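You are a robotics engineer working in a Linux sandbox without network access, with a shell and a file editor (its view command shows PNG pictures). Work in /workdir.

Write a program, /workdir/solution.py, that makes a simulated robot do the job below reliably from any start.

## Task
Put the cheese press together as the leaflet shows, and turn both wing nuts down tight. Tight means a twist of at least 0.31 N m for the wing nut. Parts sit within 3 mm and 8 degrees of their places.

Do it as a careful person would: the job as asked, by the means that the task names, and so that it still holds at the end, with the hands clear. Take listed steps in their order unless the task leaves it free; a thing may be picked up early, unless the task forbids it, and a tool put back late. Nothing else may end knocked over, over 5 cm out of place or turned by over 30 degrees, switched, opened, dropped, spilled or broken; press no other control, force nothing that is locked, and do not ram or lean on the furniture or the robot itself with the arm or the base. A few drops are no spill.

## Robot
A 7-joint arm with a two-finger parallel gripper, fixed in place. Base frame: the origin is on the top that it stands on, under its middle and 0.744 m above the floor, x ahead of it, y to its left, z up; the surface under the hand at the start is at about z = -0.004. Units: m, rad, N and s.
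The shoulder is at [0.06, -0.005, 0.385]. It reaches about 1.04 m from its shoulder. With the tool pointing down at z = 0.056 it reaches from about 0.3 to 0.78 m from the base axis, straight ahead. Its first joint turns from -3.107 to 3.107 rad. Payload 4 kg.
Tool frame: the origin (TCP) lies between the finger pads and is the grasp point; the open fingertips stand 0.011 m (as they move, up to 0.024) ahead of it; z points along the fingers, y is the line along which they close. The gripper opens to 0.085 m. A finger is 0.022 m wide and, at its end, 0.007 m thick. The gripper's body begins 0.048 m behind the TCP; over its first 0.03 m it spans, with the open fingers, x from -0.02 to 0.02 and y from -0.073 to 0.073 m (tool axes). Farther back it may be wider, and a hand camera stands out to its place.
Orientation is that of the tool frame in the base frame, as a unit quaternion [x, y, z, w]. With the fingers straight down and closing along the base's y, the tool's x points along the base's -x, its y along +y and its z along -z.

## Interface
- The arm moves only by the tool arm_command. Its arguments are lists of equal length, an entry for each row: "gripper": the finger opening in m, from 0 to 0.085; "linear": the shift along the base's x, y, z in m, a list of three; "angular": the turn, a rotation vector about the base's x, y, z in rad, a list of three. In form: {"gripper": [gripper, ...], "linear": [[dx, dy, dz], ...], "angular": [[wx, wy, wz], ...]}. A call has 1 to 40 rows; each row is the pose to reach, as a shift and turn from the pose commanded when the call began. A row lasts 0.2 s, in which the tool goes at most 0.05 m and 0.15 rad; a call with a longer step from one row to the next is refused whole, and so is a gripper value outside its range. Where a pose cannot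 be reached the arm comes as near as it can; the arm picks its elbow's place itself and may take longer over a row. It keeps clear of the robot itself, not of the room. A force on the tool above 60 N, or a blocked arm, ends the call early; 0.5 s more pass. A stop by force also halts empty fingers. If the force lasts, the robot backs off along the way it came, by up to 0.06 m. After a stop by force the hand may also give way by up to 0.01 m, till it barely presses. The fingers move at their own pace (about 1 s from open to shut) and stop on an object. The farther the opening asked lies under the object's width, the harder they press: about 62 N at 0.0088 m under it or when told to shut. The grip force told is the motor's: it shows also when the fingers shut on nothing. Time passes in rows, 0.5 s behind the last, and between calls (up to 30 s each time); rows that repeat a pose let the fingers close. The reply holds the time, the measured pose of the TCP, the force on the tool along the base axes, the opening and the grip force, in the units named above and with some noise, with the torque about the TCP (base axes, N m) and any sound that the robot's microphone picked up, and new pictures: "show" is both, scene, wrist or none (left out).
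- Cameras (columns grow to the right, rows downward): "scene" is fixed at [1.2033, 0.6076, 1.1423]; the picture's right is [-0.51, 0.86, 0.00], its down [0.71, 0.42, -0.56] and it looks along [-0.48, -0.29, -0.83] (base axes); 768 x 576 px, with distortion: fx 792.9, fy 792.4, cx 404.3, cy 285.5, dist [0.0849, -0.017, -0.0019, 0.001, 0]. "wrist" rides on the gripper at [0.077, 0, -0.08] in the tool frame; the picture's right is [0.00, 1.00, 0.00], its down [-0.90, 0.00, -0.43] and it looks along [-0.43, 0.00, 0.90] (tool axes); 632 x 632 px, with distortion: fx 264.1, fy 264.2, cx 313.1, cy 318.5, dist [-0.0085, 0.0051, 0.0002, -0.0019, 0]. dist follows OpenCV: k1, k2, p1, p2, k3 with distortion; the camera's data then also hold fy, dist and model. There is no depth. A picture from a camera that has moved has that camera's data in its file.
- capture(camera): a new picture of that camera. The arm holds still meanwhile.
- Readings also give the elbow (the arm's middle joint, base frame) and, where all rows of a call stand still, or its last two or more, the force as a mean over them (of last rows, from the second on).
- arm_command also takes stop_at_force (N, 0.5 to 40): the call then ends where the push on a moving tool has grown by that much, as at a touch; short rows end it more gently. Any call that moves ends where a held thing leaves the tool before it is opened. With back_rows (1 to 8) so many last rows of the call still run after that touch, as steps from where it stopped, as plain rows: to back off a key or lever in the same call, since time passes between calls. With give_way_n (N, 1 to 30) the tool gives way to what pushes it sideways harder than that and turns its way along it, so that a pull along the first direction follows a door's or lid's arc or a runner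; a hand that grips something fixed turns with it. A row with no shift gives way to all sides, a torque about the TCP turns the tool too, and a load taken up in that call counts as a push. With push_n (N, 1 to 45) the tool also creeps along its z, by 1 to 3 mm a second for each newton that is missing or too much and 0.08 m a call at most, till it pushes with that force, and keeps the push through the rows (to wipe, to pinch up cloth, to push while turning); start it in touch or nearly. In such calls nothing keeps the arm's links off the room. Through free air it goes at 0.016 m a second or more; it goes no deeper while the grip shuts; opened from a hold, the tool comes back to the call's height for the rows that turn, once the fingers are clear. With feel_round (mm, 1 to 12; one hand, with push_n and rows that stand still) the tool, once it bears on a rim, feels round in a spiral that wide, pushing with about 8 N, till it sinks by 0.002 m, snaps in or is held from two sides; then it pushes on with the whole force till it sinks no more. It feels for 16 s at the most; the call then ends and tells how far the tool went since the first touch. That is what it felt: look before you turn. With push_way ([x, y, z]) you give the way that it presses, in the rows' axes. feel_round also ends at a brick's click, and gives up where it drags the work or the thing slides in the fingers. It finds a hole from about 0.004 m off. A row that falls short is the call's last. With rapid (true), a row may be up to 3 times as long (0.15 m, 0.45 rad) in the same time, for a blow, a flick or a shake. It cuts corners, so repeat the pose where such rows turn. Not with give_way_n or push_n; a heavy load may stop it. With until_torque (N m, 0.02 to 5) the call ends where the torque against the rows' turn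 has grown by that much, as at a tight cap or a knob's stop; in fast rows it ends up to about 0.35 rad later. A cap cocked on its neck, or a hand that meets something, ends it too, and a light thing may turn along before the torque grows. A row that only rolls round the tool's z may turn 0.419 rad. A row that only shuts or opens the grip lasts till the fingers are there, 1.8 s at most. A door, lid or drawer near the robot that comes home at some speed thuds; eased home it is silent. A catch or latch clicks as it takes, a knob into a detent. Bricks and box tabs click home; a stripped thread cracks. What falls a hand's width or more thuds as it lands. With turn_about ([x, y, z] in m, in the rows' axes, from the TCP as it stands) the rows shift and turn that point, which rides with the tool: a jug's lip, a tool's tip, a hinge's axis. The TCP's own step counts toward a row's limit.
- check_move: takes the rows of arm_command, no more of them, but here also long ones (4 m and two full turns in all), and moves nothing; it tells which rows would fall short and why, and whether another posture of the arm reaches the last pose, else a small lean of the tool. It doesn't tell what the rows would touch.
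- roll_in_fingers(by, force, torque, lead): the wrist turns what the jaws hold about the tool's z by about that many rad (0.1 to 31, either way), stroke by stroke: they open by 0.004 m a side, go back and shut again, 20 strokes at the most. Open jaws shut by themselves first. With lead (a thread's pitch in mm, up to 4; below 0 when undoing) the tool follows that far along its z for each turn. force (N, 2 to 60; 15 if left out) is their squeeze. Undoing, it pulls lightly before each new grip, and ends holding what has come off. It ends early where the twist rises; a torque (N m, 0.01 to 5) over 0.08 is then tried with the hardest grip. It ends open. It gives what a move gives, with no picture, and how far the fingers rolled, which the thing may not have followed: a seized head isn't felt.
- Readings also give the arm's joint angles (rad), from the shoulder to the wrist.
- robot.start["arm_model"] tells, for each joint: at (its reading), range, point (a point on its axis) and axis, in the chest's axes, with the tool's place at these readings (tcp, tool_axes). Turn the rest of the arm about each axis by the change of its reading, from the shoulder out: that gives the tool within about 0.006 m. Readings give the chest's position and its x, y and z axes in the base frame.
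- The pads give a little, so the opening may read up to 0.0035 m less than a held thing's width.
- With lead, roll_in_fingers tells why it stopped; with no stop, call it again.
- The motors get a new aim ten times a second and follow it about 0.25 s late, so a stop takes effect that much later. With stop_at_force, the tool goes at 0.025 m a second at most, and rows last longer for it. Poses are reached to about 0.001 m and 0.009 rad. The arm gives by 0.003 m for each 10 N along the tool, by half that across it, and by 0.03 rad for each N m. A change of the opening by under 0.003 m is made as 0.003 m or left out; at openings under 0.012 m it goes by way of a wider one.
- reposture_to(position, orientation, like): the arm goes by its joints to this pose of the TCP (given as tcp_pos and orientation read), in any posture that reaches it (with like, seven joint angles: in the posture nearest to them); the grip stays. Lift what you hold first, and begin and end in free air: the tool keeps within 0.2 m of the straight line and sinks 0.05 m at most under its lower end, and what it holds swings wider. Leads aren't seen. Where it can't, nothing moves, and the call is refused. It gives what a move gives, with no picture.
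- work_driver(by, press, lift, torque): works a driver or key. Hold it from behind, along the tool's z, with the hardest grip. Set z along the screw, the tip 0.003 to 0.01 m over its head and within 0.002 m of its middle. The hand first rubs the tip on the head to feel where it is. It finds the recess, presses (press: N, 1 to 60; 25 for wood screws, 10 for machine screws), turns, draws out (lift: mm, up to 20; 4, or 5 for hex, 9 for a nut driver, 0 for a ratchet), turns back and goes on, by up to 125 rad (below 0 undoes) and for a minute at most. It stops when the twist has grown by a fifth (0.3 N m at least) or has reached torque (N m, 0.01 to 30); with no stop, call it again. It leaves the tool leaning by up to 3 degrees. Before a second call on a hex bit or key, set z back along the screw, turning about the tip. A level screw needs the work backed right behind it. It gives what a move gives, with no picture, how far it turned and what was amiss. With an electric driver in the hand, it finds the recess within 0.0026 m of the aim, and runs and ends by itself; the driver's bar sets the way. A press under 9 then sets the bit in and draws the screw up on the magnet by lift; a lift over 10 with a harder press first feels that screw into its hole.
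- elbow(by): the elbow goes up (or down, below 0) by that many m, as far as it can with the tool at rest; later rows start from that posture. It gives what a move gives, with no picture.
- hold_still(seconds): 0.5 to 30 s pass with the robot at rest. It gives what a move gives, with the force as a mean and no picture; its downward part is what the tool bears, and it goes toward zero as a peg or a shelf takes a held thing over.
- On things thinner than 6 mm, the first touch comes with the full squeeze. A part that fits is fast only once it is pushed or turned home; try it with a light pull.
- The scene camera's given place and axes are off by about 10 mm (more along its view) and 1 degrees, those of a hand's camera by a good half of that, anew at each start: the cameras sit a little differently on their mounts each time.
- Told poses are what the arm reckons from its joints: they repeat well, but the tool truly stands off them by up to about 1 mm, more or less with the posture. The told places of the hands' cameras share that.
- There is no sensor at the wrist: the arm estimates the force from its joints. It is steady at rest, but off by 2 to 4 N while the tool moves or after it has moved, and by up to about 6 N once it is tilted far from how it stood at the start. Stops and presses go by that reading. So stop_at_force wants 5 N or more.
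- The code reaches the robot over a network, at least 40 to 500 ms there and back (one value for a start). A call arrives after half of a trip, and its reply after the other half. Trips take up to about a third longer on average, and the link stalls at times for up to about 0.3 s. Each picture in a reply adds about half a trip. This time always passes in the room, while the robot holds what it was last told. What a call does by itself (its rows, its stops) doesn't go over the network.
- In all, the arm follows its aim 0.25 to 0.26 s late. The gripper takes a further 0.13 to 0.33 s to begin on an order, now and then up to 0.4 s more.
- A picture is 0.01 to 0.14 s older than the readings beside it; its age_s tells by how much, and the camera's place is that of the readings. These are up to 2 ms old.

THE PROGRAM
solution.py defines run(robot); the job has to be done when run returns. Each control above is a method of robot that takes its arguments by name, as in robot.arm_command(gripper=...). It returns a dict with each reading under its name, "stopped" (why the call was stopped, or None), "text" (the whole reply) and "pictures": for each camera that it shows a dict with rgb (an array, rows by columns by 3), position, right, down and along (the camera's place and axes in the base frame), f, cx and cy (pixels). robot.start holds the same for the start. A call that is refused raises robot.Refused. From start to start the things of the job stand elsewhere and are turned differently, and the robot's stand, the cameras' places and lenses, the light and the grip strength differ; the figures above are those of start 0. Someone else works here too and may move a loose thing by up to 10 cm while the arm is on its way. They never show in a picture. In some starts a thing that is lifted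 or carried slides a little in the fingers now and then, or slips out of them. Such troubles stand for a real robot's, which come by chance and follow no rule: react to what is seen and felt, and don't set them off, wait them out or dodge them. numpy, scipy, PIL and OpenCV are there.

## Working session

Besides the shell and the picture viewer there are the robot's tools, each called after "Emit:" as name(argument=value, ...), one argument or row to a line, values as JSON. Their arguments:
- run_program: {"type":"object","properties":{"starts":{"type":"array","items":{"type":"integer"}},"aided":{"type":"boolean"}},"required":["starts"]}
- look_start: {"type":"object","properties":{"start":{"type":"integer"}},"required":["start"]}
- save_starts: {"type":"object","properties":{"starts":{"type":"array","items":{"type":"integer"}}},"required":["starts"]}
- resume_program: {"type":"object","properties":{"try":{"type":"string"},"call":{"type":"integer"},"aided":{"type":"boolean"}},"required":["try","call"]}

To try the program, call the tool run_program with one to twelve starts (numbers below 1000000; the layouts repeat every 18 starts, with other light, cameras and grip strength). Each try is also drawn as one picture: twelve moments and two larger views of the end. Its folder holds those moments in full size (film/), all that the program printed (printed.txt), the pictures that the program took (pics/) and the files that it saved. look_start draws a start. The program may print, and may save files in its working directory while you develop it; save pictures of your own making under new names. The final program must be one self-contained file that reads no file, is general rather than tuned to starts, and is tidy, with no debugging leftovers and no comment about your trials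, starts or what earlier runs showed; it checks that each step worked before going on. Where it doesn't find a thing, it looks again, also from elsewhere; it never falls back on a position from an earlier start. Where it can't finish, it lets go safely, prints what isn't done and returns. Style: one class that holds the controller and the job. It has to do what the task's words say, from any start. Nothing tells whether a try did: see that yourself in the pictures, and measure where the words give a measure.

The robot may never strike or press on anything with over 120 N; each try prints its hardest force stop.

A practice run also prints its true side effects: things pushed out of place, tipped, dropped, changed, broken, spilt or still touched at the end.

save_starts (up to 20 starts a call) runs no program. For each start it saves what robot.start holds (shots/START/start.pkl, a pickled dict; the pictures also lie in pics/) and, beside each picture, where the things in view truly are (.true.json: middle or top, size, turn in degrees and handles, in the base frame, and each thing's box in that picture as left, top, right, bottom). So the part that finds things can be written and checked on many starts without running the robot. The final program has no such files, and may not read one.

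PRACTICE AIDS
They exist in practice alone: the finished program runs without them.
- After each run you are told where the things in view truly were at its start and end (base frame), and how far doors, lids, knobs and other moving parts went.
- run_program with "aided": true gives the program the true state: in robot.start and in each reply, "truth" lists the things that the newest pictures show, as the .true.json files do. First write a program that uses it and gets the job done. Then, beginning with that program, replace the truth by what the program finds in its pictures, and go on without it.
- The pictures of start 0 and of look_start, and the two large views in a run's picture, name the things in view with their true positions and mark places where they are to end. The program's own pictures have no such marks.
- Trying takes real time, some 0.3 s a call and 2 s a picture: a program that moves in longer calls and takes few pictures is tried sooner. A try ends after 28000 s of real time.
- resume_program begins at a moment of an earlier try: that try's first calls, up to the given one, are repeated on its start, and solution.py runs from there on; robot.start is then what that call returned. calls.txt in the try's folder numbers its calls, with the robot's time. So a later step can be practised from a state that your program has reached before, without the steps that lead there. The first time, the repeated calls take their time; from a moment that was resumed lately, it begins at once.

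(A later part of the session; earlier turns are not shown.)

```bash
cd /workdir && sed -n 450,882p src/50_press.py
```

```text
        view = self.look()
        seen = refit(part, [view])
        if seen.score < LIKELY or norm(seen.p - part.p) > 0.005:
            raise RuntimeError(f'the {part.name} is no longer where it was')
        seen = refit(part, views + [view])
        p, axes = tool_pose(seen.p, seen.R, hold)
        self.settle(p - axes[:, 2] * 0.03, axes)
        if hold.above_floor is None:
            if self.feel(p, axes) and norm(self.p - p) > 0.003:
                raise RuntimeError(f'the fingers met something beside the {part.name}')
        else:
            advance = (fingertip(hold.width) - fingertip(hold.open)) * -axes[2, 2]
            self.feel(p, axes)
            self.feel(p - Z * (advance + 0.005), axes, step=0.0015)
            if self.p[2] > p[2] + 0.003:
                raise RuntimeError(f'the fingers met something beside the {part.name}')
            p = at_height(p, self.p[2] + advance + hold.above_floor)
        self.settle(p, axes)
        self.close_on(hold, part.name)
        self.loose = [other for other in self.loose if other is not part]
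        centred = seen.p + self.R[:, 1] * np.dot(self.p - p, self.R[:, 1])
        self.held, self.hold = seen, taken_at(hold, posed(seen, centred), self.p, self.R)
        self.move(within_reach(self.goal[0] + Z * 0.02, self.R), step=0.008)

    def in_hand(self):
        return posed(self.held, *part_pose(self.p, self.R, self.hold))

    def let_go(self):
        self.held = None
        self.set_fingers(self.hold.open)

    def set_down(self, tilt):
        """Sets the held part on a free spot, at that tilt.  Where it touches too soon, something may
        lie there unseen, unless it touches just as soon at another spot."""
        blocked, gap = [], 0.0
        for _ in range(4):
            spot = self.best_spot(tilt, blocked)
            p, axes = tool_pose(spot.p, spot.R, self.hold)
            self.travel(p + Z * 0.045, axes)
            self.feel(p - Z * 0.012, axes, step=0.0025)
            last_gap, gap = gap, self.p[2] - p[2]
            if gap < 0.005 or abs(gap - last_gap) < 0.003:
                break
            blocked += solids_of(spot)
        self.let_go()
        if tilt_of(spot.R) < 1:
            spot = posed(spot, at_height(spot.p, self.table), rot(Z * bearing(spot.R[:, 0])))
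        spot.score = SURE
        self.loose.append(spot)
        if is_bar(spot):
            self.move(self.p - axes[:, 2] * 0.025, step=0.005)
        self.rise_to(self.p[2] + 0.06)
        return spot

    def check_hold(self, view):
        """Follows a part that has slid down in the fingers; a pinched wall has to be taken anew."""
        part = self.in_hand()
        seen = max((fit(posed(part, part.p - Z * sag), [view], [SHIFT_Z]) for sag in np.arange(0, 0.014, 0.0015)),
                   key=lambda seen: seen.score - 8 * norm(seen.p - part.p))
        is_pinched = GRIPS[part.name].out
        if part.p[2] - seen.p[2] > (0.008 if is_pinched else 0.0042):
            self.hold = taken_at(self.hold, seen, self.p, self.R)
            if is_pinched:
                raise RuntimeError(f'the {part.name} has slid in the fingers')

    def aim(self, name, side, turn):
        """The tool's pose for the held part on its seat, after a look at both."""
        view = self.look()
        self.check_hold(view)
        part = self.in_hand()
        hide(view, points_of(part))
        self.check_stand([view])
        seat = self.seat_of(name, side)
        return tool_pose(seat.p, rot(Z * turn) @ seat.R, self.hold)

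    def find_middle(self, part, p, axes):
        """The middle of the play that the gripped part has in what guides it, found by pushing each way."""
        for shift, turn in [(X, 0), (Y, 0)] + [(0 * X, 0.02)] * is_bar(part):
            ends = []
            for sign in (1, -1):
                self.follow([(p + sign * 0.0022 * shift, rot(Z * sign * turn) @ axes)] * 2)
                ends.append((np.dot(self.p - p, shift), rotvec(self.R @ axes.T)[2] * bool(turn)))
            along, about = np.mean(ends, 0)
            p, axes = p + along * shift, rot(Z * about) @ axes
        return p, axes

    def lower(self, p, axes):
        """Lowers the held part till the tool is at p's height, feeling round where it catches."""
        spec, k, z = KINDS[self.held.name], self.stand.scale * MM, p[2]
        shifts, shift = iter(FEELING_ROUND), 0
        for _ in FEELING_ROUND:
            self.settle(at_height(p + shift, self.p[2]), axes)
            for _ in range(2):
                self.feel(at_height(p + shift, z - 0.003), axes, step=0.0025)
                if self.p[2] - z < min(0.55 * (spec.ledge - spec.seat) * k, 0.006):
                    return
            is_guided = self.p[2] - z < (spec.entry - spec.seat) * k - 0.008
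            self.move(self.p + Z * 0.003)
            if is_guided:
                p, axes = self.find_middle(self.held, at_height(p + shift, self.p[2]), axes)
            shift = 0 if is_guided else next(shifts)
        raise RuntimeError(f"the {self.held.name} doesn't go in")

    def insert(self, name, side, turn):
        spec, k = KINDS[name], self.stand.scale * MM
        seat = self.seat_of(name, side)
        p, axes = tool_pose(seat.p, rot(Z * turn) @ seat.R, self.hold)
        self.travel(p + Z * ((ROD_TOP - spec.seat) * k + 0.03), axes)
        p, axes = self.aim(name, side, turn)
        self.settle(at_height(p, self.p[2]), axes)
        if self.feel(p + Z * ((spec.entry - spec.seat) * k + 0.008), axes, step=0.005, force=10):
            raise RuntimeError(f'the {name} met something on its way down')
        p, axes = self.aim(name, side, turn)
        if name == 'nut':
            self.start_nut(side, p, axes)
        else:
            self.lower(p, axes)
        self.let_go()
        self.rise_over_press()
        if not self.is_seated(name, side, [self.look()]):
            raise RuntimeError(f'the {name} is not seen on its seat')

    def rise_over_press(self):
        self.rise_to(self.rod_top() + 0.06)

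    def is_seated(self, name, side, views, least=LIKELY):
        """Whether the part is seen in its place; the bars rock on the pusher, and what they bear with them."""
        self.check_stand(views)
        seat = self.seat_of(name, side)
        if name == 'nut':
            nut = self.nuts.setdefault(side, started_nut(side, 0))
            nut.part = seen = upright_nut(posed(seat, at_height(seat.p, self.rod_top() - nut.depth)), views)
        else:
            freedom = [SHIFT_X, SHIFT_Y] + [TURN_X, TURN_Y, TURN_Z] * is_bar(seat)
            seen = likeliest(fit(posed(seat, seat.p + Z * z), views, freedom) for z in (0.003, 0, -0.003, -0.006))
        return seen.score > least and norm(flat(seen.p - seat.p)) < (0.009 if name == 'spring' else 0.0045)

    # ----- the nuts -----

    def roll(self, angle, lift=0.0, lead=0.0, rows=None, **options):
        """Lifts the hand, then turns it about the vertical; tells whether it got through without a stop."""
        (p, axes), angles = self.goal, np.linspace(0, angle, rows or int(np.ceil(abs(angle) / 0.24)) + 1)
        return self.follow([(p + Z * (lift + lead * a), rot(Z * a) @ axes) for a in angles], **options)

    def collar_depth(self):
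        """How deep a nut is gauged when it first touches its collar."""
        return self.rod_top() - self.seat_of('nut', 1).p[2] + 0.0014

    def mean_twist(self):
        readings = []
        for _ in range(4):
            self.roll(0)
            readings.append(self.twist)
        return np.mean(readings)

    def start_nut(self, side, p, axes):
        """Sets the held nut on its rod and turns it under a light push, till it withstands a light pull."""
        above, angle = self.p[2], roll_of(p, axes) + np.pi / 2
        for shift in [0] + FEELING_ROUND[:16]:
            self.settle(at_height(p + shift, above), axes)
            self.feel(p + shift - Z * 0.003, axes, step=0.001)
            self.roll(-angle, lift=-0.0012, lead=LEAD)
            z = self.p[2]
            self.roll(0, lift=0.0032)
            if self.p[2] - z < 0.0008:
                self.roll(0, lift=-0.0015)
                self.nuts[side] = started_nut(side, angle)
                return
            self.roll(angle, lift=-0.002, lead=LEAD)
        raise RuntimeError("the nut doesn't take on its thread")

    def straddle(self, nut, hold, roll=0.6):
        """Brings the open fingers round a started nut, with the wrist near that roll."""
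        from_afar = norm(flat(self.p - nut.part.p)) > 0.01
        if from_afar:
            self.rise_over_press()
            self.opening = hold.open
            p, axes = self.stroke_start(nut, hold, roll)
            self.travel(p + Z * 0.04, axes)
        else:
            self.move(at_height(self.goal[0], self.p[2]))
        view = self.look()
        if from_afar:
            self.check_stand([view])
            nut.part.p = at_height(self.seat_of('nut', nut.side).p, nut.part.p[2])
        seen = upright_nut(nut.part, [view])
        if seen.score < LIKELY:
            raise RuntimeError('the nut is not seen on its rod')
        nut.part = seen
        p, axes = self.stroke_start(nut, hold, roll)
        self.swing_to(at_height(p, max(p[2], self.p[2])), axes)
        if self.feel(p, axes, step=0.005) and self.p[2] > p[2] + 0.003:
            raise RuntimeError('the fingers met something beside the nut')

    @staticmethod
    def stroke_start(nut, hold, roll=0.6):
        poses = [tool_pose(nut.part.p, rot(Z * (bearing(nut.part.R[:, 0]) + turn)), hold) for turn in (0, np.pi)]
        return min(poses, key=lambda pose: abs(roll_of(*pose) - roll))

    def stroke(self, nut, hold, angle, torque=0.4):
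        """Grips the nut and turns it down till it bears on something."""
        self.close_on(hold, 'nut')
        self.roll(0, lift=-hold.press, rows=2)
        yaw = bearing(self.R[:, 0])
        is_free = self.roll(-angle, lead=LEAD, rows=ROWS, until_torque=torque)
        turned = wrap(yaw - bearing(self.R[:, 0]) - angle / 2) + angle / 2
        nut.depth += turned * LEAD
        nut.part = posed(nut.part, nut.part.p - Z * turned * LEAD, rot(-Z * turned) @ nut.part.R)
        nut.bears = not (is_free and self.is_gripping(hold))

    def wind(self, torque):
        """Winds the wrist against a nut at its stop; tells whether the reading soon came to that torque."""
        self.roll(0, lift=self.p[2] - self.hold.press - self.goal[0][2])
        for _ in range(18):
            if self.twist > torque and self.mean_twist() > torque:
                return True
            self.roll(-0.008)
        return False

    def gauge(self, nut):
        """Finds how deep the nut stands, by setting the fingertips on its wings."""
        hold, k = turning_holds(self.stand.scale)[0], self.stand.scale * MM
        self.straddle(nut, hold)
        (p, axes), opening = self.goal, 22 * k
        above = KINDS['nut'].height * k + fingertip(opening)
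        self.move(at_height(p, nut.part.p[2] + above + 0.008))
        self.set_fingers(opening)
        self.feel(at_height(p, nut.part.p[2] + above - 0.008), axes, step=0.0015)
        self.roll(0, lift=-hold.press, rows=2)
        if abs(self.p[2] - above - nut.part.p[2]) > 0.005:
            raise RuntimeError("the nut's wings are not felt where they are seen")
        nut.depth = self.rod_top() + above - self.p[2]
        self.move(self.p + Z * 0.005)
        self.set_fingers(hold.open)

    def run_down(self, nut, depth):
        """Turns a started nut down, by half turns at most, till it is that deep or comes to a stop."""
        hold, _ = turning_holds(self.stand.scale)
        self.straddle(nut, hold)
        nut.bears = False
        while nut.depth < depth - 0.0001 and not nut.bears:
            p, axes = self.stroke_start(nut, hold)
            self.roll(roll_of(p, axes) - roll_of(*self.goal), lift=p[2] - self.goal[0][2])
            self.stroke(nut, hold, min(roll_of(p, axes) + np.pi / 2, (depth - nut.depth) / LEAD))
            self.let_go()

    def slacken(self, nut, depth):
        """Turns the nut back till it is free, and no deeper than that."""
        _, hold = turning_holds(self.stand.scale)
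        for _ in range(max(2, round((nut.depth - depth) / (2 * LEAD)))):
            self.straddle(nut, hold, -1.0)
            self.stroke(nut, hold, -2.0, 1.2)
            self.let_go()

    def tighten(self, nut, depth):
        """Turns the nut down to that depth, or till it bears well over the twist that is asked for.
        An early stop that yields doesn't count: it hints at a caught top bar."""
        _, hold = turning_holds(self.stand.scale)
        soft_stops, aim = 0, 2 * TIGHT
        for _ in range(12):
            if not nut.bears and nut.depth < depth - 0.0001:
                self.run_down(nut, depth)
            if not nut.bears:
                return
            self.straddle(nut, hold)
            idle = self.mean_twist()
            self.stroke(nut, hold, 0.8)
            if not nut.bears:
                self.let_go()
                continue
            is_firm = self.wind(idle + aim) or nut.depth > self.collar_depth() + 0.0006
            nut.twist = self.mean_twist()
            self.let_go()
            nut.twist -= self.mean_twist()
            if is_firm and nut.twist > 1.4 * TIGHT:
                return
            soft_stops, aim = soft_stops + (not is_firm), aim + 0.08
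            if soft_stops > 1:
                break
        raise RuntimeError("a nut doesn't come tight")

    def centre_top_bar(self):
        """Off the middle, the bar may be caught where the rods' threads end and their shanks begin."""
        bar = self.seat_of('top bar', 0)
        hold = make_hold(bar, GRIPS[bar.name], bar.p[2] - 0.004, middle_of(bar), pointing_down(bearing(bar.R[:, 0])))
        p, axes = tool_pose(bar.p, rot(Z * self.best_turn(bar, hold)[0]) @ bar.R, hold)
        self.rise_over_press()
        self.opening = hold.open
        self.travel(p + Z * 0.03, axes)
        if self.feel(p, axes) and self.p[2] > p[2] + 0.003:
            raise RuntimeError('the fingers met something beside the top bar')
        self.close_on(hold, bar.name)
        self.follow([self.find_middle(bar, p - Z * 0.002, axes)] * 2)
        self.let_go()

    def tighten_nuts(self):
        """Turns the nuts down in step, so that the bars stay level, till both are found still tight."""
        nuts = [self.nuts[-1], self.nuts[1]]
        clear = self.collar_depth() - 0.0024
        for nut in nuts:
            self.gauge(nut)
            if nut.bears or nut.depth > clear:
                self.slacken(nut, clear)
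        self.centre_top_bar()
        for half_turns, nut in enumerate(nuts * 5, 1):
            if not nut.bears:
                self.tighten(nut, clear + half_turns * np.pi * LEAD)
        still_tight = 0
        for nut in nuts * 3:
            depth = nut.depth
            self.tighten(nut, depth + 0.002)
            still_tight = still_tight + 1 if clear < nut.depth < depth + 0.6 * LEAD else 0
            if still_tight == 2:
                self.rise_over_press()
                return
        raise RuntimeError("the nuts don't stay tight on their collars")

    # ----- the steps -----

    def fit_part(self, name, side):
        """Takes a part of that name, by way of a free spot if need be, and puts it on its seat."""
        near = self.seat_of(name, side).p
        for shifts in range(6):
            part, views = self.find(name, near)
            hold, turn = self.choose(part, self.seat_of(name, side), shifts)
            if turn is not None:
                self.pick_up(part, hold, views)
                self.insert(name, side, turn)
                return
            near = (self.shift(part, hold, views) if hold else self.drag(part)).p
        raise RuntimeError(f'the {name} cannot be brought into a good grip')

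    def choose(self, part, seat, shifts):
        """The best hold, if any, and, if that one brings the part straight to its seat, its turn there.
        The more often the part has been shifted, the less a further shift is worth."""
        best = (np.inf, None, None)
        for cost, hold in self.ranked_holds(part):
            if cost > best[0]:
                break
            turn, more = None, 0.0 if hold.direct else 1.0 + 2 * shifts
            if hold.direct and is_upright(part):
                turn, more = self.best_turn(seat, hold)
            if cost + more < best[0]:
                best = (cost + more, hold, turn)
        return best[1:]

    def shift(self, part, hold, views):
        """Moves a part to a free spot, and stands it up if the hold allows."""
        tilt = 0 if is_upright(part) else righting_tilt(hold) if hold.direct else tilt_of(part.R)
        self.pick_up(part, hold, views)
        return self.set_down(tilt)

    def empty_pan(self):
        """Takes out whatever lies in the pan."""
        for _ in range(4):
            pan, _ = self.find('pan', self.stand.p)
            inside = [part for part in self.loose if norm(flat(part.p - pan.p)) < 0.05 and part is not pan]
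            if not inside:
                return
            part, views = self.find(inside[0].name, pan.p)
            for _, hold in self.ranked_holds(part)[:1]:
                self.shift(part, hold, views)
        raise RuntimeError('the pan cannot be emptied')

    def to_do(self):
        return [step for step in STEPS if step not in self.fitted]

    def work(self):
        if self.free_area is None:
            self.get_bearings()
        for name, side in self.to_do():
            if name == 'pan':
                self.empty_pan()
            self.fit_part(name, side)
            self.fitted.append((name, side))
            self.setbacks = 0
        self.tighten_nuts()

    def get_clear(self):
        """Draws the hand back and up, and puts aside what it holds."""
        if not self.held:
            self.set_fingers(max(self.opening, self.hold.open) if self.hold else self.opening)
        top = self.rod_top() + 0.03
        if self.held:
            top += self.p[2] - self.in_hand().p[2]
        if self.p[2] < top and self.feel(within_reach(at_height(self.p, top), self.R), self.R, 0.005, 12):
            self.held = None
            raise RuntimeError('the hand is caught')
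        if self.held:
            self.set_down(0 if is_upright(self.in_hand()) else tilt_of(self.held.R))

    def recover(self):
        """Clears the hand and sees afresh how things lie.  The part in work may have been guided to its seat."""
        self.get_clear()
        self.survey()
        for name, side in self.to_do()[:1]:
            middle = middle_of(self.seat_of(name, side))
            if name not in ('pan', 'mould') and self.is_seated(name, side, self.inspect(middle), PLAIN):
                spare = sorted(self.named(name), key=self.credit, reverse=True)[:int(side > 0)]
                self.loose = [part for part in self.loose if part.name != name] + spare
                self.fitted.append((name, side))
                self.setbacks = 0

    def give_up(self):
        """Lets go where nothing falls, and tells what is left."""
        for last_chance in (False, False, True):
            try:
                if self.held and last_chance and self.feel(at_height(self.p, self.table), self.R):
                    self.held = None
                if self.table is not None:
                    self.get_clear()
                break
            except (RuntimeError, self.robot.Refused) as trouble:
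                print(f'While letting go: {trouble}.')
        left = [f'fitting the {name}' for name, _ in self.to_do()] + ['turning the wing nuts down tight']
        print(f"Not done: {', '.join(left)}.")

    def assemble(self):
        while self.setbacks < PATIENCE:
            try:
                if self.setbacks and self.free_area is not None:
                    self.recover()
                self.work()
                print('The press is put together, and both wing nuts are tight.')
                return
            except (RuntimeError, self.robot.Refused) as trouble:
                print(f'Setback: {trouble}.')
                self.setbacks += 1
        self.give_up()


def run(robot):
    CheesePress(robot).assemble()
```

```bash
cd /workdir && cat src/10_geom.py src/20_shapes.py
```

```text
"""Puts the cheese press together in the leaflet's order and turns both wing nuts down tight.

The parts are found by fitting their edges to pictures from the hand camera, and are seated by touch.
The class CheesePress holds the controller and the job; the functions before it are plain geometry.
"""
import itertools
from types import SimpleNamespace as Record

import cv2
import numpy as np
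from scipy.optimize import least_squares
from scipy.spatial.transform import Rotation

MM = 0.001
X, Y, Z = np.eye(3)


# ---------------------------------------------------------------------------------------------
# Small geometry helpers
# ---------------------------------------------------------------------------------------------

def norm(v):
    return np.linalg.norm(v, axis=-1)


def unit(v):
    v = np.asarray(v, float)
    return v / np.maximum(norm(v), 1e-12)[..., None]


def wrap(angle):
    return (angle + np.pi) % (2 * np.pi) - np.pi


def rot(vector):
    return Rotation.from_rotvec(vector).as_matrix()


def rotvec(matrix):
    return Rotation.from_matrix(matrix).as_rotvec()


def heading(angle):
    return np.array([np.cos(angle), np.sin(angle), 0.0])


def bearing(v):
    return np.arctan2(v[..., 1], v[..., 0])


def at_height(p, z):
    return np.array([p[0], p[1], z])


def flat(v):
    return v * np.array([1.0, 1.0, 0.0])


def pointing_down(yaw):
    """Tool axes with the fingers straight down and the hand camera on the side of yaw."""
    return rot(Z * yaw) @ np.diag([1.0, -1.0, -1.0])


def tilt_of(axes):
    return np.arccos(np.clip(axes[..., 2, 2], -1, 1))


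# ---------------------------------------------------------------------------------------------
# The parts' shapes, in mm at unit scale, with the origin in the middle of the underside.
# A shape is a table of edge samples: point, tangent, the normals of the two faces that meet
# there, and a radius, which is not zero where the edge is the outline of a round side.
# ---------------------------------------------------------------------------------------------

ROD_SPAN = 89.8
ROD_TOP = 200.4
ROD_RADIUS = 4.5
PLATE = (237.0, 142.0, 33.0)
PAN_FLOOR = 3.8
WING = [(9.3, 2.8), (20.7, 8.8), (22.0, 17.0), (20.6, 21.8), (14.0, 22.7), (12.3, 21.0), (8.2, 12.0)]


def edge_rows(points, tangents, face_a, face_b, radius=0.0):
    n = len(points)
    columns = [np.broadcast_to(c, (n, 3)) for c in (points, tangents, face_a, face_b)]
    return np.column_stack(columns + [np.broadcast_to(radius, n)])


def ring(radius, z, seen='above', x=0.0):
    """A level circle; seen names the faces that meet in it."""
    angles = np.linspace(0, 2 * np.pi, int(np.clip(radius * 2.4, 20, 72)), endpoint=False)
    out = np.column_stack([np.cos(angles), np.sin(angles), 0 * angles])
    faces = {'above': (Z, out), 'below': (-Z, out), 'top': (Z, Z), 'bottom': (-Z, -Z),
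             'outside': (out, out), 'behind': (-out, -out)}[seen]
    return edge_rows(out * radius + [x, 0, z], np.cross(Z, out), *faces)


def flank(radius_low, z_low, radius_high, z_high, x=0.0, spacing=3.0):
    """The two outlines of a round side."""
    t = np.linspace(0.08, 0.92, max(3, int((z_high - z_low) / spacing)))
    points = np.outer(z_low + t * (z_high - z_low), Z) + x * X
    radius = radius_low + t * (radius_high - radius_low)
    return np.vstack([edge_rows(points, Z, Z, Z, sign * radius) for sign in (1, -1)])


def segment(a, b, face_a, face_b, spacing):
    a, b = np.array(a, float), np.array(b, float)
    n = max(1, round(norm(b - a) / spacing))
    return edge_rows(a + np.outer((np.arange(n) + 0.5) / n, b - a), unit(b - a), face_a, face_b)


def slab(length, width, height, corner, spacing):
    rows = []
    for out, along, reach, half in ((X, Y, length, width), (Y, X, width, length)):
        for side in (out, -out):
            a, b = (side * reach / 2 + along * k * (half / 2 - corner) for k in (-1, 1))
            step = min(spacing, half / 9)
            rows += [segment(a + Z * height, b + Z * height, Z, side, step),
                     segment(a, b, -Z, side, 2 * step)]
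    return np.vstack(rows)


def wings():
    rows = []
    for side, face in itertools.product((1, -1), (Y, -Y)):
        corners = [np.array([side * x, 0, z]) + 1.7 * face for x, z in WING]
        for a, b in zip(corners, corners[1:]):
            rim = unit(np.cross(Y, b - a)) * side
            rows.append(segment(a, b, face, rim, 2.2))
    return np.vstack(rows)


def rods():
    return np.vstack([part for x in (-ROD_SPAN, ROD_SPAN) for part in (
        ring(ROD_RADIUS - 0.45, ROD_TOP, x=x),
        flank(ROD_RADIUS, ROD_TOP - 20, ROD_RADIUS, ROD_TOP - 1, x, 2.0),
        flank(ROD_RADIUS, 45, ROD_RADIUS, ROD_TOP - 20, x, 9.0))])


def holes(height):
    return [ring(5.4, height, x=x) for x in (-ROD_SPAN, ROD_SPAN)]


def kind(edges, radius, height, length=0.0, seat=0.0, entry=ROD_TOP, ledge=None, rests=(0, 90)):
    """radius: half the width; length: for long parts; seat: its underside's height in the press;
    entry: the height from which it is guided there; ledge: the lowest at which it can be caught;
    rests: the tilts at which it may lie about."""
    return Record(edges=np.vstack(edges), radius=radius, height=height, length=length, seat=seat,
                  entry=entry, ledge=ledge or entry, rests=np.radians(rests))


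KINDS = {
    'stand': kind([slab(*PLATE, 8, 8), ring(61.5, PLATE[2]), rods()], PLATE[1] / 2, PLATE[2], PLATE[0]),
    'pan': kind([ring(60.5, 19.0), ring(58.2, 19.0), ring(50.3, 8.8), ring(60.5, 0.5, 'outside')],
                60.5, 19.3, seat=29.5, entry=33.0, rests=(0,)),
    'mould': kind([ring(47.3, 68.4), ring(45.0, 68.4), ring(47.3, 1.0, 'outside'),
                   flank(47.3, 2, 47.3, 66, spacing=5)], 47.3, 68.4, seat=33.3, entry=38.3),
    'follower': kind([ring(43.6, 7.8), ring(43.6, 0.2, 'bottom'), ring(12.0, 50.3), ring(14.2, 47.3, 'outside'),
                      flank(14.2, 10, 14.2, 47)], 43.6, 50.3, seat=37.3, entry=101.7, rests=(0, 126.5)),
    'pusher': kind([ring(21.8, 75.3), ring(6.3, 84.5), ring(21.8, 1.0, 'outside'),
                    flank(21.8, 2, 21.8, 74, spacing=4)], 21.8, 84.5, seat=45.5, entry=87.6),
    'pressure bar': kind([slab(218, 32.3, 17.3, 4, 6), ring(8.3, 17.4), *holes(17.4)],
                         16.15, 17.3, 218, seat=120.8, ledge=129),
    'top bar': kind([slab(210, 24.6, 9.4, 4, 6), *holes(9.4)], 12.3, 9.4, 210, seat=176.3),
    'spring': kind([ring(8.7, 35.0, 'behind'), ring(8.7, 3.2, 'outside'), flank(8.6, 2, 8.6, 36, spacing=1.2)],
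                   8.8, 38.2, seat=138.1),
    'nut': kind([ring(8.0, 12.0), ring(4.8, 12.0, 'top'), flank(9.4, 0, 8.0, 12), wings(),
                 ring(9.4, 0.2, 'below'), ring(4.8, 0.2, 'bottom')],
                9.5, 22.7, 44, seat=194.2, rests=(0, 96.7, 119)),
    'collar': kind([ring(11.3, 8.3), ring(5.3, 8.3), ring(11.2, 0.3, 'below'), ring(5.3, 0.3, 'bottom')],
                   11.3, 8.5, seat=185.7),
}


def make_part(name, p, axes, scale):
    return Record(name=name, p=np.array(p, float), R=np.array(axes, float), scale=scale, score=0.0, askew=False)


def posed(part, p, axes=None):
    return make_part(part.name, p, part.R if axes is None else axes, part.scale)


def outline(part):
    """Points on the part's edges, from its origin in its own axes (m)."""
    edges = KINDS[part.name].edges
    return edges[edges[:, 12] == 0, :3] * part.scale * MM


def points_of(part):
    return part.p + outline(part) @ part.R.T


def bottom_of(part):
    return part.p[2] if is_upright(part) else points_of(part)[:, 2].min()


def resting(name, tilt, floor, scale):
    """A part at x = y = 0 that rests on the floor, tilted about its x."""
    part = make_part(name, Z * floor, rot(X * tilt), scale)
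    if tilt:
        part.p[2] -= (outline(part) @ part.R[2]).min()
    return part


def middle_of(part):
    return part.p + part.R[:, 2] * KINDS[part.name].height * part.scale * MM / 2


def is_upright(part):
    return tilt_of(part.R) < 0.5


def is_bar(part):
    return part.name.endswith('bar')


def has_heading(part):
    """Whether a turn about the vertical shows."""
    return KINDS[part.name].length > 0 or not is_upright(part)
```

```bash
cd /workdir && cat src/40_space.py src/45_find.py src/47_grips.py
```

```text
# ---------------------------------------------------------------------------------------------
# Room and reach
# ---------------------------------------------------------------------------------------------

SHOULDER = np.array([0.06, 0.0, 0.385])
UPPER_ARM, FOREARM, HAND = 0.421, 0.314, 0.309
REACH = (0.25, 0.724)           # the wrist's distance from the shoulder
ROLL_RANGE = 2.7                # the hand's roll either way from "camera facing outward"
WRIST_BEND = 1.8


def solid(p, axes, half=(0.0, 0.0), radius=0.0, z=(0.0, 0.0), wall=None):
    """An upright prism in its own axes: a rectangle grown by radius, or just a wall along its rim."""
    return Record(p=p, R=axes, half=np.array(half), radius=radius, z=z, wall=wall)


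def top_of(body):
    return body.p[2] + body.z[1]


def top_face(body):
    """Points all over a block's upper face."""
    grid = itertools.product(np.linspace(-1, 1, 21), repeat=2)
    return body.p + np.array([(*(body.half * spot), body.z[1]) for spot in grid]) @ body.R.T


def robot_foot():
    """The arm's column and the room round its foot."""
    return [solid(flat(SHOULDER), np.eye(3), radius=0.06, z=(0, 0.42)),
            solid(Y * 0.08, np.eye(3), (0.15, 0.18), z=(0, 0.1))]


def solids_of(part):
    spec, k = KINDS[part.name], part.scale * MM

    def post(radius, low, high, x=0.0, wall=None):
        return solid(part.p + part.R[:, 0] * x * k, part.R, radius=radius * k, z=(low * k, high * k), wall=wall)

    def block(length, width, low, high):
        return solid(part.p, part.R, (length * k / 2, width * k / 2), z=(low * k, high * k))

    if part.name == 'stand':
        return [block(*PLATE[:2], 0, PLATE[2])] + [post(ROD_RADIUS, 0, ROD_TOP, x) for x in (-ROD_SPAN, ROD_SPAN)]
    if part.name in ('pan', 'mould'):
        return [post(spec.radius - 1.15, 0, spec.height, wall=1.15 * k)]
    if part.name == 'follower':
        return [post(spec.radius, 0, 8), post(14.2, 0, spec.height)]
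    if part.name == 'pusher':
        return [post(spec.radius, 0, 75.3), post(7.7, 0, spec.height)]
    if part.name == 'nut':
        return [post(spec.radius, 0, 12), block(spec.length, 3.4, 5, spec.height)]
    if spec.length:
        return [block(spec.length, 2 * spec.radius, 0, spec.height)]
    return [post(spec.radius, 0, spec.height)]


def distance(body, points, filled=False):
    """Signed distance of points from a solid."""
    local = (points - body.p) @ body.R
    over = np.abs(local[..., :2]) - body.half
    side = norm(np.maximum(over, 0)) + np.minimum(over.max(-1), 0) - body.radius
    if body.wall and not filled:
        side = np.abs(side) - body.wall
    end = np.maximum(body.z[0] - local[..., 2], local[..., 2] - body.z[1])
    return np.hypot(np.maximum(side, 0), np.maximum(end, 0)) + np.minimum(np.maximum(side, end), 0)


def hand_spheres(opening):
    """Spheres (x, y, z, radius; tool axes) that fill the fingers, the gripper, its camera and the wrist."""
    half, tip = opening / 2, fingertip(opening)
    finger = [(x, half + r, tip - back, r) for back, r in ((0.0035, 0.0035), (0.01, 0.0038), (0.018, 0.0048),
                                                           (0.027, 0.006), (0.037, 0.007))
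              for x in (r - 0.011, 0, 0.011 - r)]
    link = np.linspace((half + 0.016, tip - 0.049, 0.009), (0.052 + 0.11 * opening, -0.07, 0.013), 5)
    finger += [(x, *row) for row in link for x in (-0.007, 0.007)]
    body = [(0, y, -0.068, 0.02) for y in (-0.03, 0, 0.03)] + [(0, 0, -0.1, 0.04), (0, 0, -0.125, 0.042)]
    body += [(0, 0, z, 0.046) for z in np.linspace(-0.15, -HAND, 6)]
    body += [(0.05, 0, -0.115, 0.022)] + [(0.08, y, -0.094, 0.023) for y in (-0.01, 0.01)]
    return np.vstack([finger, np.array(finger) * [1, -1, 1, 1], body])


def clearance(p, axes, spheres, bodies, table):
    """For tool poses, the least room between the solids and the spheres (tool axes) or the forearm."""
    p, axes = p.reshape(-1, 3), axes.reshape(-1, 3, 3)
    wrist = wrist_of(p, axes)
    forearm = np.linspace(wrist, elbow_of(wrist), 5, axis=1)
    centres = np.concatenate([p[:, None] + spheres[:, :3] @ axes.transpose(0, 2, 1), forearm], 1)
    radii = np.concatenate([spheres[:, 3], np.full(5, 0.06)])
    room = (centres[..., 2] - radii - table)[:, radii > 0.008].min(1)
    for body in bodies:
        near = distance(body, p) < HAND + FOREARM
        room[near] = np.minimum(room[near], (distance(body, centres[near]) - radii).min(1))
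    return room


def wrist_of(p, axes):
    return p - HAND * axes[..., 2]


def elbow_of(wrist):
    """The elbow's highest place for a place of the wrist."""
    span = np.clip(norm(wrist - SHOULDER), *REACH)[..., None]
    toward = unit(wrist - SHOULDER)
    along = (UPPER_ARM ** 2 - FOREARM ** 2 + span ** 2) / (2 * span)
    return SHOULDER + toward * along + unit(Z - toward * toward[..., 2:]) * np.sqrt(UPPER_ARM ** 2 - along ** 2)


def roll_of(p, axes):
    """About what the last joint reads at this pose."""
    x, z = axes[..., 0], axes[..., 2]
    camera_side = x + z * x[..., 2:] / (1 - z[..., 2:])
    return wrap(bearing(camera_side) - bearing(wrist_of(p, axes) - SHOULDER))


def wrist_bend(p, axes):
    """The hand's direction from the forearm: along it, toward the base and to the side."""
    wrist = wrist_of(p, axes)
    along, side = unit(wrist - elbow_of(wrist)), unit(np.cross(Z, wrist - SHOULDER))
    return [np.sum(axes[..., 2] * way, -1) for way in (along, np.cross(side, along), side)]


def reachable(p, axes):
    span = norm(wrist_of(p, axes) - SHOULDER)
    return ((REACH[0] <= span) & (span <= REACH[1]) & (wrist_bend(p, axes)[0] > np.cos(WRIST_BEND))
            & (np.abs(roll_of(p, axes)) <= ROLL_RANGE))


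def strain(p, axes):
    """How awkward a pose is for the arm: at the end of its reach or roll, or with the wrist bent back."""
    span = norm(wrist_of(p, axes) - SHOULDER)
    _, inward, aside = wrist_bend(p, axes)
    return (18 * np.maximum(0, np.maximum(span - REACH[1], REACH[0] - span) + 0.03)
            + roll_of(p, axes) ** 2 * (0.05 + 0.15 * tilt_of(-axes) ** 2)
            + np.maximum(0, 0.15 - inward) * (2 + 16 * np.abs(aside)))


def within_reach(p, axes):
    """The place nearest to p, at the same height, that the tool reaches with these axes."""
    offset = wrist_of(p, axes) - SHOULDER
    low, high = (np.sqrt(max(r ** 2 - offset[2] ** 2, 0.04)) for r in REACH)
    return p + unit(flat(offset)) * (np.clip(norm(offset[:2]), low, high) - norm(offset[:2]))


def line_between(start, end, step=0.04, turn=0.12):
    """Poses from start to end along a straight line, by the shortest turn."""
    shift, vector = end[0] - start[0], rotvec(end[1] @ start[1].T)
    n = max(1, int(np.ceil(max(norm(shift) / step, norm(vector) / turn))))
    return [(start[0] + shift * f, rot(vector * f) @ start[1]) for f in np.arange(1, n + 1) / n]


def swing_between(start, end, roll_now, step=0.035, turn=0.11):
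    """Poses from start to end round the robot's base, rolling the way that the last joint allows."""
    a, b = start[0] - flat(SHOULDER), end[0] - flat(SHOULDER)
    sweep = wrap(bearing(b) - bearing(a))
    quaternion = Rotation.from_matrix(end[1] @ start[1].T).as_quat()
    yaw = wrap(2 * np.arctan2(quaternion[2], quaternion[3]))
    yaw += 2 * np.pi * round((roll_of(*end) - roll_now - yaw + sweep) / (2 * np.pi))
    lean = rotvec(end[1] @ start[1].T @ rot(-Z * yaw))
    length = norm(b - a) + abs(sweep) ** 2 * 0.2
    n = max(1, int(np.ceil(max(length / step, (abs(yaw) + norm(lean)) / turn))))
    poses = []
    for f in np.arange(1, n + 1) / n:
        out = norm(a[:2]) + f * (norm(b[:2]) - norm(a[:2]))
        p = flat(SHOULDER) + heading(bearing(a) + f * sweep) * out + Z * (a[2] + f * (b[2] - a[2]))
        axes = rot(lean * f) @ rot(Z * yaw * f) @ start[1]
        poses.append((within_reach(p, axes), axes))
    return poses


def leaflet_solid(points, table):
    """The standing leaflet and the space behind it, from the marks found on its sloping face."""
    points = points[(points[:, 2] > table + 0.02) & (points[:, 2] < table + 0.32) & (norm(points[:, :2]) < 1.2)]
    if len(points) < 40:
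        return None
    random, best = np.random.default_rng(0), np.zeros(len(points), bool)
    for a, b, c in points[random.integers(len(points), size=(600, 3))]:
        normal = unit(np.cross(b - a, c - a))
        on_it = np.abs((points - a) @ normal) < 0.004
        if 0.15 < abs(normal[2]) < 0.85 and on_it.sum() > best.sum():
            best = on_it
    if best.sum() < 30:
        return None
    face = points[best]
    middle = np.median(face, 0)
    face = face[norm(face - middle) < 0.3]
    normal = np.linalg.svd(face - face.mean(0), full_matrices=False)[2][2]
    normal = normal * np.sign(normal[2])
    along = unit(np.cross(Z, normal))
    axes = np.column_stack([along, np.cross(normal, along), normal])
    left, right = np.percentile((face - middle) @ along, (1, 99))
    low, high = ((z - middle[2]) / axes[2, 1] for z in (table - 0.02, table + 0.275))
    centre = middle + axes @ [(left + right) / 2, (low + high) / 2, np.mean((face - middle) @ normal)]
    return solid(centre, axes, (max((right - left) / 2 + 0.03, 0.22), (high - low) / 2), z=(-0.15, 0.002))


# ---------------------------------------------------------------------------------------------
# Finding the things on the table
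# ---------------------------------------------------------------------------------------------

LIKELY = 0.3        # edge support at which a part is worth a closer look
PLAIN = 0.37        # at which it is taken as seen where it is expected
SURE = 0.42         # at which it is taken as seen anywhere
CLEAR = {'collar': 0.52, 'nut': 0.44}     # at which a small one is taken as seen although none is missing


def likeliest(parts):
    return max(parts, key=lambda part: part.score)


def best_views(views, point, count=6):
    """The nearest views that show the point."""
    showing = [view for view in views if sample(view.free, project(view, point)[None, None])[0, 0]]
    return sorted(showing, key=lambda view: norm(view.p - point))[:count]


def refit(part, views):
    """The part, moved level onto its edges in the pictures.  Of several pictures, two must bear it out."""
    showing = best_views(views, middle_of(part))
    part = fit(part, showing, [SHIFT_X, SHIFT_Y] + [TURN_Z] * has_heading(part))
    if len(views) > 1:
        part.score = min(part.score, 0.1 + sorted([support(part, [view]) for view in showing] + [0, 0])[-2])
    return part


def round_about(radius, count):
    return [heading(2 * np.pi * i / count + count) * radius for i in range(count)]


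def upright_nut(nut, views):
    """An upright nut near its known place, whichever way its wings point."""
    found = []
    for shift in [0] + round_about(0.0065, 6):
        rough = likeliest(fit(posed(nut, nut.p + shift, rot(Z * turn)), views, ON_TABLE, (10, 8, 6, 4, 3, 2, 1.5))
                          for turn in np.arange(0, np.pi, 0.15))
        guesses = [posed(rough, rough.p + nudge, rot(Z * turn) @ rough.R)
                   for nudge in round_about(0.002, 6) for turn in (-0.12, 0.12)]
        found += [fit(guess, views, ON_TABLE + [SHIFT_Z]) for guess in guesses + [rough]]
        if likeliest(found).score > SURE:
            break
    return likeliest(found)


def find_stand(views, centre, half):
    """The stand, which also tells the table's height and the size of all parts."""
    chart = make_map(views, centre, half, 0.004)
    guesses = [guess for table, scale in itertools.product((-0.01, 0.005), (0.94, 0.98, 1.02, 1.06))
               for guess in candidates(chart, resting('stand', 0, table, scale), np.arange(0, np.pi, 0.035), 1)]
    freedom = [SHIFT_X, SHIFT_Y, SHIFT_Z, TURN_Z, GROW]
    return likeliest(fit(guess, views, freedom, (5, 4, 3, 3, 2, 2, 1.5, 1.5, 1.5)) for guess in guesses)


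def is_taken(part, bodies):
    """Whether the part would stand in or right above one of the solids."""
    spec, middle = KINDS[part.name], middle_of(part)
    column = np.linspace(at_height(middle, part.p[2] + 0.001), middle - Z * 0.001, 3)
    return any(distance(body, column).min() < min(0.7 * spec.radius * MM, 0.012) for body in bodies)


def sightings(model, chart, has_room):
    """Where parts may lie that rest like the model."""
    spec, found = KINDS[model.name], []
    step = chart.step / (0.5 * max(spec.length, spec.height, 2 * spec.radius) * MM)
    turns = np.arange(0, np.pi if is_upright(model) else 2 * np.pi, step) if has_heading(model) else [0]
    for sector in np.array_split(turns, min(len(turns), 6)):
        guesses = filter(has_room, candidates(chart, model, sector, 40))
        found += [refit(guess, chart.views) for guess in itertools.islice(guesses, 3 if len(turns) > 1 else 6)]
    return found


def count_places(parts):
    places = [middle_of(part) for part in parts]
    return sum(all(norm(place - other) > 0.015 for other in places[:i]) for i, place in enumerate(places))


def strays(name, chart, table, scale):
    """Where a large part of that name may lie askew, on top of other things."""
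    spec, found = KINDS[name], []
    step = chart.step / (max(spec.length / 2, spec.radius) * MM)
    highest = min(view.p[2] for view in chart.views) - spec.height * MM - 0.1
    for z, tilt in itertools.product(np.arange(table + 0.006, min(highest, table + 0.19), 0.012),
                                     np.arange(0, 0.4, 3 * step)):
        turns = np.arange(0, 2 * np.pi, step if spec.length else 0.5)
        for guess in candidates(chart, make_part(name, Z * z, rot(Y * tilt), scale), turns, 2):
            found.append(refit(guess, chart.views))
    found = sorted(found, key=lambda part: -part.score)[:12]
    for part in found:
        part.askew = True
    return [refit(fit(part, best_views(chart.views, middle_of(part)), np.eye(7)[:6], (6, 5, 4, 4, 3, 3, 2, 2, 1.5)),
                  chart.views) for part in found]


# ---------------------------------------------------------------------------------------------
# Ways to hold a part.  A hold is the tool's pose in the part's axes, with the fingers' openings.
# ---------------------------------------------------------------------------------------------

def grip(width, touch, tips=0.0, out=0.0, play=0.007, squeeze=0.01, access=180):
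    """In mm at unit scale: the width held, the height of the touch, that of the fingertips (0: down
    to what the part lies on) and, for a pinched wall, its distance from the axis.  In m: the open
    fingers' play on each side and how far under the width they are told to shut.  In degrees:
    how far off the part's axis the fingers can get at it."""
    return Record(width=width, touch=touch, tips=tips, out=out, play=play, squeeze=squeeze, access=access)


GRIPS = {
    'pan': grip(2.3, 15, 10.5, out=59.35),
    'mould': grip(2.3, 58, 46, out=46.15, access=50),
    'follower': grip(28.4, 41, 30, access=100),
    'pusher': grip(43.6, 62, 50),
    'pressure bar': grip(32.3, 10),
    'top bar': grip(24.6, 6),
    'spring': grip(17.4, 25, 16, squeeze=0.006),
    'nut': grip(44, 17, 5, play=0.005),
    'collar': grip(22.6, 5.5),
}
WIDE_OPEN = 0.085
RIGHTING_LEAN = np.radians(40)      # how far the hand can lean to its camera's side near the table


def tool_pose(p, axes, hold):
    """The tool's pose, or poses, for a part at p and axes that is held in this way."""
    return p + axes @ hold.p, axes @ hold.R


def part_pose(p, axes, hold):
    """The held part's position and axes for a pose of the tool."""
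    part_axes = axes @ hold.R.T
    return p - part_axes @ hold.p, part_axes


def taken_at(hold, part, p, axes):
    """The same grip, with the tool at p and axes."""
    return Record(**{**vars(hold), 'p': (p - part.p) @ part.R, 'R': part.R.T @ axes})


def make_hold(part, spec, floor, touch, axes):
    """The hold in which the pads, with these tool axes, cover the point of touch as well as may be."""
    k = part.scale * MM
    width, low = spec.width * k, not (spec.tips and is_upright(part))
    spare = 0.0005 if not is_upright(part) or abs(axes[2, 1]) > 0.01 else 0.0015
    lowest = floor + spare if low else part.p[2] + spec.tips * k
    height = touch[2] - lowest - (width / 2 + 0.007) * abs(axes[2, 1])
    margin = min(0.011, 0.5 * max(height, 0.002) / max(abs(axes[2, 0]), 1e-6))
    depth = min((height - margin * abs(axes[2, 0])) / -axes[2, 2], 0.014)
    p = touch + axes[:, 2] * (depth - fingertip(width)) + axes[:, 0] * np.sign(axes[2, 0]) * (0.011 - margin)
    hold = Record(width=width, open=min(width + 2 * spec.play, WIDE_OPEN), shut=max(width - spec.squeeze, 0.0),
                  above_floor=spare if low and depth < 0.014 else None)
    return taken_at(hold, part, p, axes)


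def turning_holds(scale):
    """Two holds for a nut on its rod.  A light one on the wing tips, which slips off at the nut's stop,
    and one on the hub, in which the fingers' edges push the wings round.  So that the stand doesn't
    turn along, the hand aims below the nut by press."""
    wings, hub = GRIPS['nut'].width * scale * MM, 17.7 * scale * MM
    return [Record(width=width, open=wings + 0.01, shut=width - squeeze, press=press,
                   p=Z * (0.005 + fingertip(width)), R=pointing_down(yaw))
            for width, squeeze, press, yaw in ((wings, 0.005, 0.003, np.pi / 2), (hub, 0.01, 0.013, -0.45))]


def either_way(*values):
    return [0] + [sign * value for value in values for sign in (1, -1)]


def righting_tilt(hold):
    """The tilt that is left when a part in this hold is set down as upright as the hand allows."""
    lean = np.arctan2(hold.R[1, 2], -hold.R[2, 2])
    return np.clip(lean, -RIGHTING_LEAN, RIGHTING_LEAN) - lean


def holds(part, floor):
    """All ways to take the part.  A direct one serves to fit it or, if it lies on its side, to stand
    it up; the others only serve to bring it to a better place."""
    spec, k = GRIPS[part.name], part.scale * MM
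    bar, nut, upright = is_bar(part), part.name == 'nut', is_upright(part)
    if part.askew:
        return [Record(**{**vars(hold), 'direct': False, 'above_floor': None})
                for hold in holds(posed(part, part.p, np.eye(3)), part.p[2])]
    if bar and not upright:
        return holds_on_edge(part, floor)
    yaws = np.arange(0, 2 * np.pi, np.pi / 12)
    if has_heading(part):
        yaws = bearing(part.R[:, 0]) + np.array([0, np.pi]) + (0 if bar else np.pi / 2)
    leans = either_way(8, 16, 24, 32, 40, 48) if upright else either_way(15, 30, 50, 58, 65)
    skews = either_way(4, 9, 14) if has_heading(part) and upright else [0]
    shifts = either_way(40, 75) if bar else {spec.out, -spec.out}
    found = []
    for yaw, lean, skew, shift in itertools.product(yaws, np.radians(leans), np.radians(skews), shifts):
        down = pointing_down(yaw)
        touch = part.p + k * (part.R[:, 2] * spec.touch + down[:, 0 if bar else 1] * shift)
        hold = make_hold(part, spec, floor, touch, down @ rot(Y * lean) @ rot(X * skew))
        hold.direct = not (skew or bar and shift or nut and upright and lean)
        hold.cost = 2 * abs(lean) + 6 * abs(skew) + 0.008 * abs(shift) * bar
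        if not upright:
            left = abs(righting_tilt(hold))
            hold.direct &= left < (0.55 if part.name in ('nut', 'follower', 'collar') else 0.05)
            hold.cost = 3 * left if hold.direct else hold.cost
        hold.cost += 0 if hold.direct else 2.5
        if np.degrees(tilt_of(-hold.R)) <= spec.access:
            found.append(hold)
    return found + ([] if upright or part.name not in ('mould', 'spring', 'collar') else holds_by_the_ends(part, floor))


def holds_on_edge(bar, floor):
    """Ways to take a bar that stands on its edge, so high up that it can be leaned over onto its face."""
    shape, k, found = KINDS[bar.name], bar.scale * MM, []
    for yaw, lean, shift in itertools.product((0, np.pi), np.radians(either_way(10, 20)), either_way(40)):
        touch = middle_of(bar) + k * (Z * (shape.radius + 3) + bar.R[:, 0] * shift)
        axes = pointing_down(bearing(bar.R[:, 0]) + yaw) @ rot(Y * lean)
        found.append(make_hold(bar, grip(shape.height, 0), floor, touch, axes))
        found[-1].direct, found[-1].cost = True, 4 * abs(lean) + 0.02 * abs(shift)
    return found


def holds_by_the_ends(part, floor):
    """Further ways to move a round part that lies on its side."""
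    shape, found = KINDS[part.name], []
    touch = middle_of(part) + Z * max(shape.radius * part.scale * MM - 0.009, 0)
    for yaw, lean in itertools.product((0, np.pi), np.radians(either_way(15, 30))):
        axes = pointing_down(bearing(part.R[:, 0]) + yaw) @ rot(Y * lean)
        found.append(make_hold(part, grip(shape.height, 0, squeeze=0.006), floor, touch, axes))
        found[-1].direct, found[-1].cost = False, 4 + 2 * abs(lean)
    return found


def hooks(part, floor, back, aside):
    """Tool poses and an opening with which the fingers' edges stand just behind the part, on the side
    of back; aside is how far off its middle, as a share of its breadth."""
    points, across = points_of(part), np.cross(Z, back)
    breadth, top = np.ptp(points @ across), points[:, 2].max()
    opening = 0.0 if aside else min(0.5 * breadth, 0.06)
    lane = (points @ across).min() + (0.5 + aside) * breadth
    ahead = points[np.abs(points @ across - lane) < opening / 2 + 0.009]
    z = np.clip(top - 0.007, floor + 0.0025, top if is_bar(part) else floor + (0.003 if part.name == 'nut' else 0.01))
    edge = back * (ahead @ back).max() + across * lane + Z * z
    poses = []
    for lean, flip in itertools.product(np.radians((0, 15, 30, 40, 48, 55)), (0, np.pi)):
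        leaning = rot(-across * lean)
        axes = leaning @ pointing_down(bearing(back) + flip)
        poses.append((edge + back * ((top - z) * np.tan(lean) + 0.006) + leaning @ back * 0.011, axes))
    tips, axes = map(np.array, zip(*poses))
    return tips - axes[..., 2] * fingertip(opening), axes, opening
```

```bash
cd /workdir && cat ed.py && grep -n "" runs/057_start124/log.txt | tail -60 | cut -c1-220
```

```text
class Ed:
    def __init__(s,f): s.f='/workdir/'+f; s.s=open(s.f).read()
    def rep(s,a,b):
        assert s.s.count(a)==1,(s.s.count(a),a)
        s.s=s.s.replace(a,b)
    def span(s,a,b,new):
        i=s.s.index(a); j=s.s.index(b,i+1); s.s=s.s[:i]+new+s.s[j:]
    def __enter__(s): return s
    def __exit__(s,t,*a):
        if t is None: open(s.f,'w').write(s.s)
99:[352]   aim [368.6 321.  209.9] stand [304.5 260.7] 43.20 deg sc 0.56 q [ 0.22  0.75 -0.94  1.76  0.7   1.01  1.94]
100:[360]   seated True sc 0.55 [-0.7  1.1  0.5] 
101:[360] ===== ('nut', -1) t 852.0
102:[366] found nut [617.  517.2  -0.5] yaw 24 tilt 119 sc 0.52 
103:[366]   drag [0.648 0.533 0.022] lean 30 0.012190199510036873 [-0.036 -0.017 -0.   ]
104:[387] found nut [596.6 513.3   0.2] yaw 16 tilt 97 sc 0.49 
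105:[387]   pick direct True lean 50 skew 0 yaw 106 p [ 0.  16.7 23.3]
106:[397]   held w 43.2 (43.1) hold [-0.  16.2 23.4] q [ 0.33  1.49 -0.29  0.77 -0.74  0.96  1.97]
107:[397]   set down nut [448.8 425.5   4.3] yaw -113 tilt 7 sc 0.00
108:[401]   gap 0.2
109:[411] found nut [449.5 425.8   3.5] yaw -112 tilt 0 sc 0.51 
110:[411]   pick direct True lean 0 skew 0 yaw -22 p [ 0.   0.  26.9]
111:[422]   held w 42.9 (43.1) hold [ 0.  -0.2 27.5] q [ 1.08  1.11  0.48  1.36 -0.61  0.81 -0.79]
112:[425]   aim [241.  200.9 210.2] stand [304.9 261.1] 43.22 deg sc 0.54 q [ 0.6   0.19 -0.27  2.28  0.08  0.69  2.44]
113:[429]   aim [241.  200.9 210.2] stand [305.  261.1] 43.23 deg sc 0.55 q [ 0.65  0.24 -0.21  2.31  0.09  0.6   2.43]
114:[437]   seated True sc 0.55 [-1.4  0.3  0.7] 
115:[437]   counted 1.98
116:[441]   straddle nut [239.4 201.5 194.5] yaw 49 tilt 0 sc 0.56 
117:[448]   gauged -1 3.62 centre z 196.23
118:[448]   counted 1.99
119:[453]   straddle nut [369.4 320.7 195.5] yaw 46 tilt 0 sc 0.54 
120:[459]   gauged 1 4.42 centre z 195.43
121:[469]   middle at z 186.7 [-0.23 -0.45] -3.0
122:[476]   straddle nut [240.6 200.2 196.3] yaw 48 tilt 0 sc 0.53 
123:[491]   nut -1 at -0.25 free
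124:[496]   straddle nut [369.3 321.2 196. ] yaw 45 tilt 0 sc 0.58 
125:[511]   nut 1 at 0.50 free
126:[516]   straddle nut [240.8 200.2 194.5] yaw 60 tilt 0 sc 0.52 
127:[526]   nut -1 at 1.25 free
128:[527]    ! {'out of reach, approached as far as the arm can': "row 1 (row 1: the arm would meet the robot's body; short by 0.019 m and 0.0 rad)"}
129:[527] >>> Setback: the hand didn't get to its place.
130:[527] RECOVER t 1300.9
131:[529]    ! {'out of reach, approached as far as the arm can': "row 2 (row 2: the arm would meet the robot's body; short by 0.006 m and 0.0 rad)"}
132:[529] >>> Setback: the hand is caught.
133:[529] RECOVER t 1302.9
134:[531]    ! {'out of reach, approached as far as the arm can': "row 1 (row 1: the arm would meet the robot's body; short by 0.005 m and 0.0 rad)"}
135:[531] >>> Setback: the hand is caught.
136:[531] RECOVER t 1304.6
137:[533]    ! {'out of reach, approached as far as the arm can': "row 1 (row 1: the arm would meet the robot's body; short by 0.005 m and 0.0 rad)"}
138:[533] >>> Setback: the hand is caught.
139:[533] RECOVER t 1306.4
140:[535]    ! {'out of reach, approached as far as the arm can': "row 1 (row 1: the arm would meet the robot's body; short by 0.005 m and 0.0 rad)"}
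141:[535] >>> Setback: the hand is caught.
142:[535] RECOVER t 1308.1
143:[537]    ! {'out of reach, approached as far as the arm can': "row 1 (row 1: the arm would meet the robot's body; short by 0.005 m and 0.0 rad)"}
144:[537] >>> Setback: the hand is caught.
145:[537] RECOVER t 1309.9
146:[539]    ! {'out of reach, approached as far as the arm can': "row 1 (row 1: the arm would meet the robot's body; short by 0.005 m and 0.0 rad)"}
147:[539] >>> Setback: the hand is caught.
148:[539] RECOVER t 1311.6
149:[541]    ! {'out of reach, approached as far as the arm can': "row 1 (row 1: the arm would meet the robot's body; short by 0.005 m and 0.0 rad)"}
150:[541] >>> Setback: the hand is caught.
151:[543]    ! {'out of reach, approached as far as the arm can': "row 1 (row 1: the arm would meet the robot's body; short by 0.005 m and 0.0 rad)"}
152:[543] >>> While letting go: the hand is caught.
153:[545]    ! {'out of reach, approached as far as the arm can': "row 1 (row 1: the arm would meet the robot's body; short by 0.005 m and 0.0 rad)"}
154:[545] >>> While letting go: the hand is caught.
155:[547]    ! {'out of reach, approached as far as the arm can': "row 1 (row 1: the arm would meet the robot's body; short by 0.005 m and 0.0 rad)"}
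156:[547] >>> While letting go: the hand is caught.
157:[547] >>> Not done: turning the wing nuts down tight.
158:[547] end t 1318.7 real 1750
```

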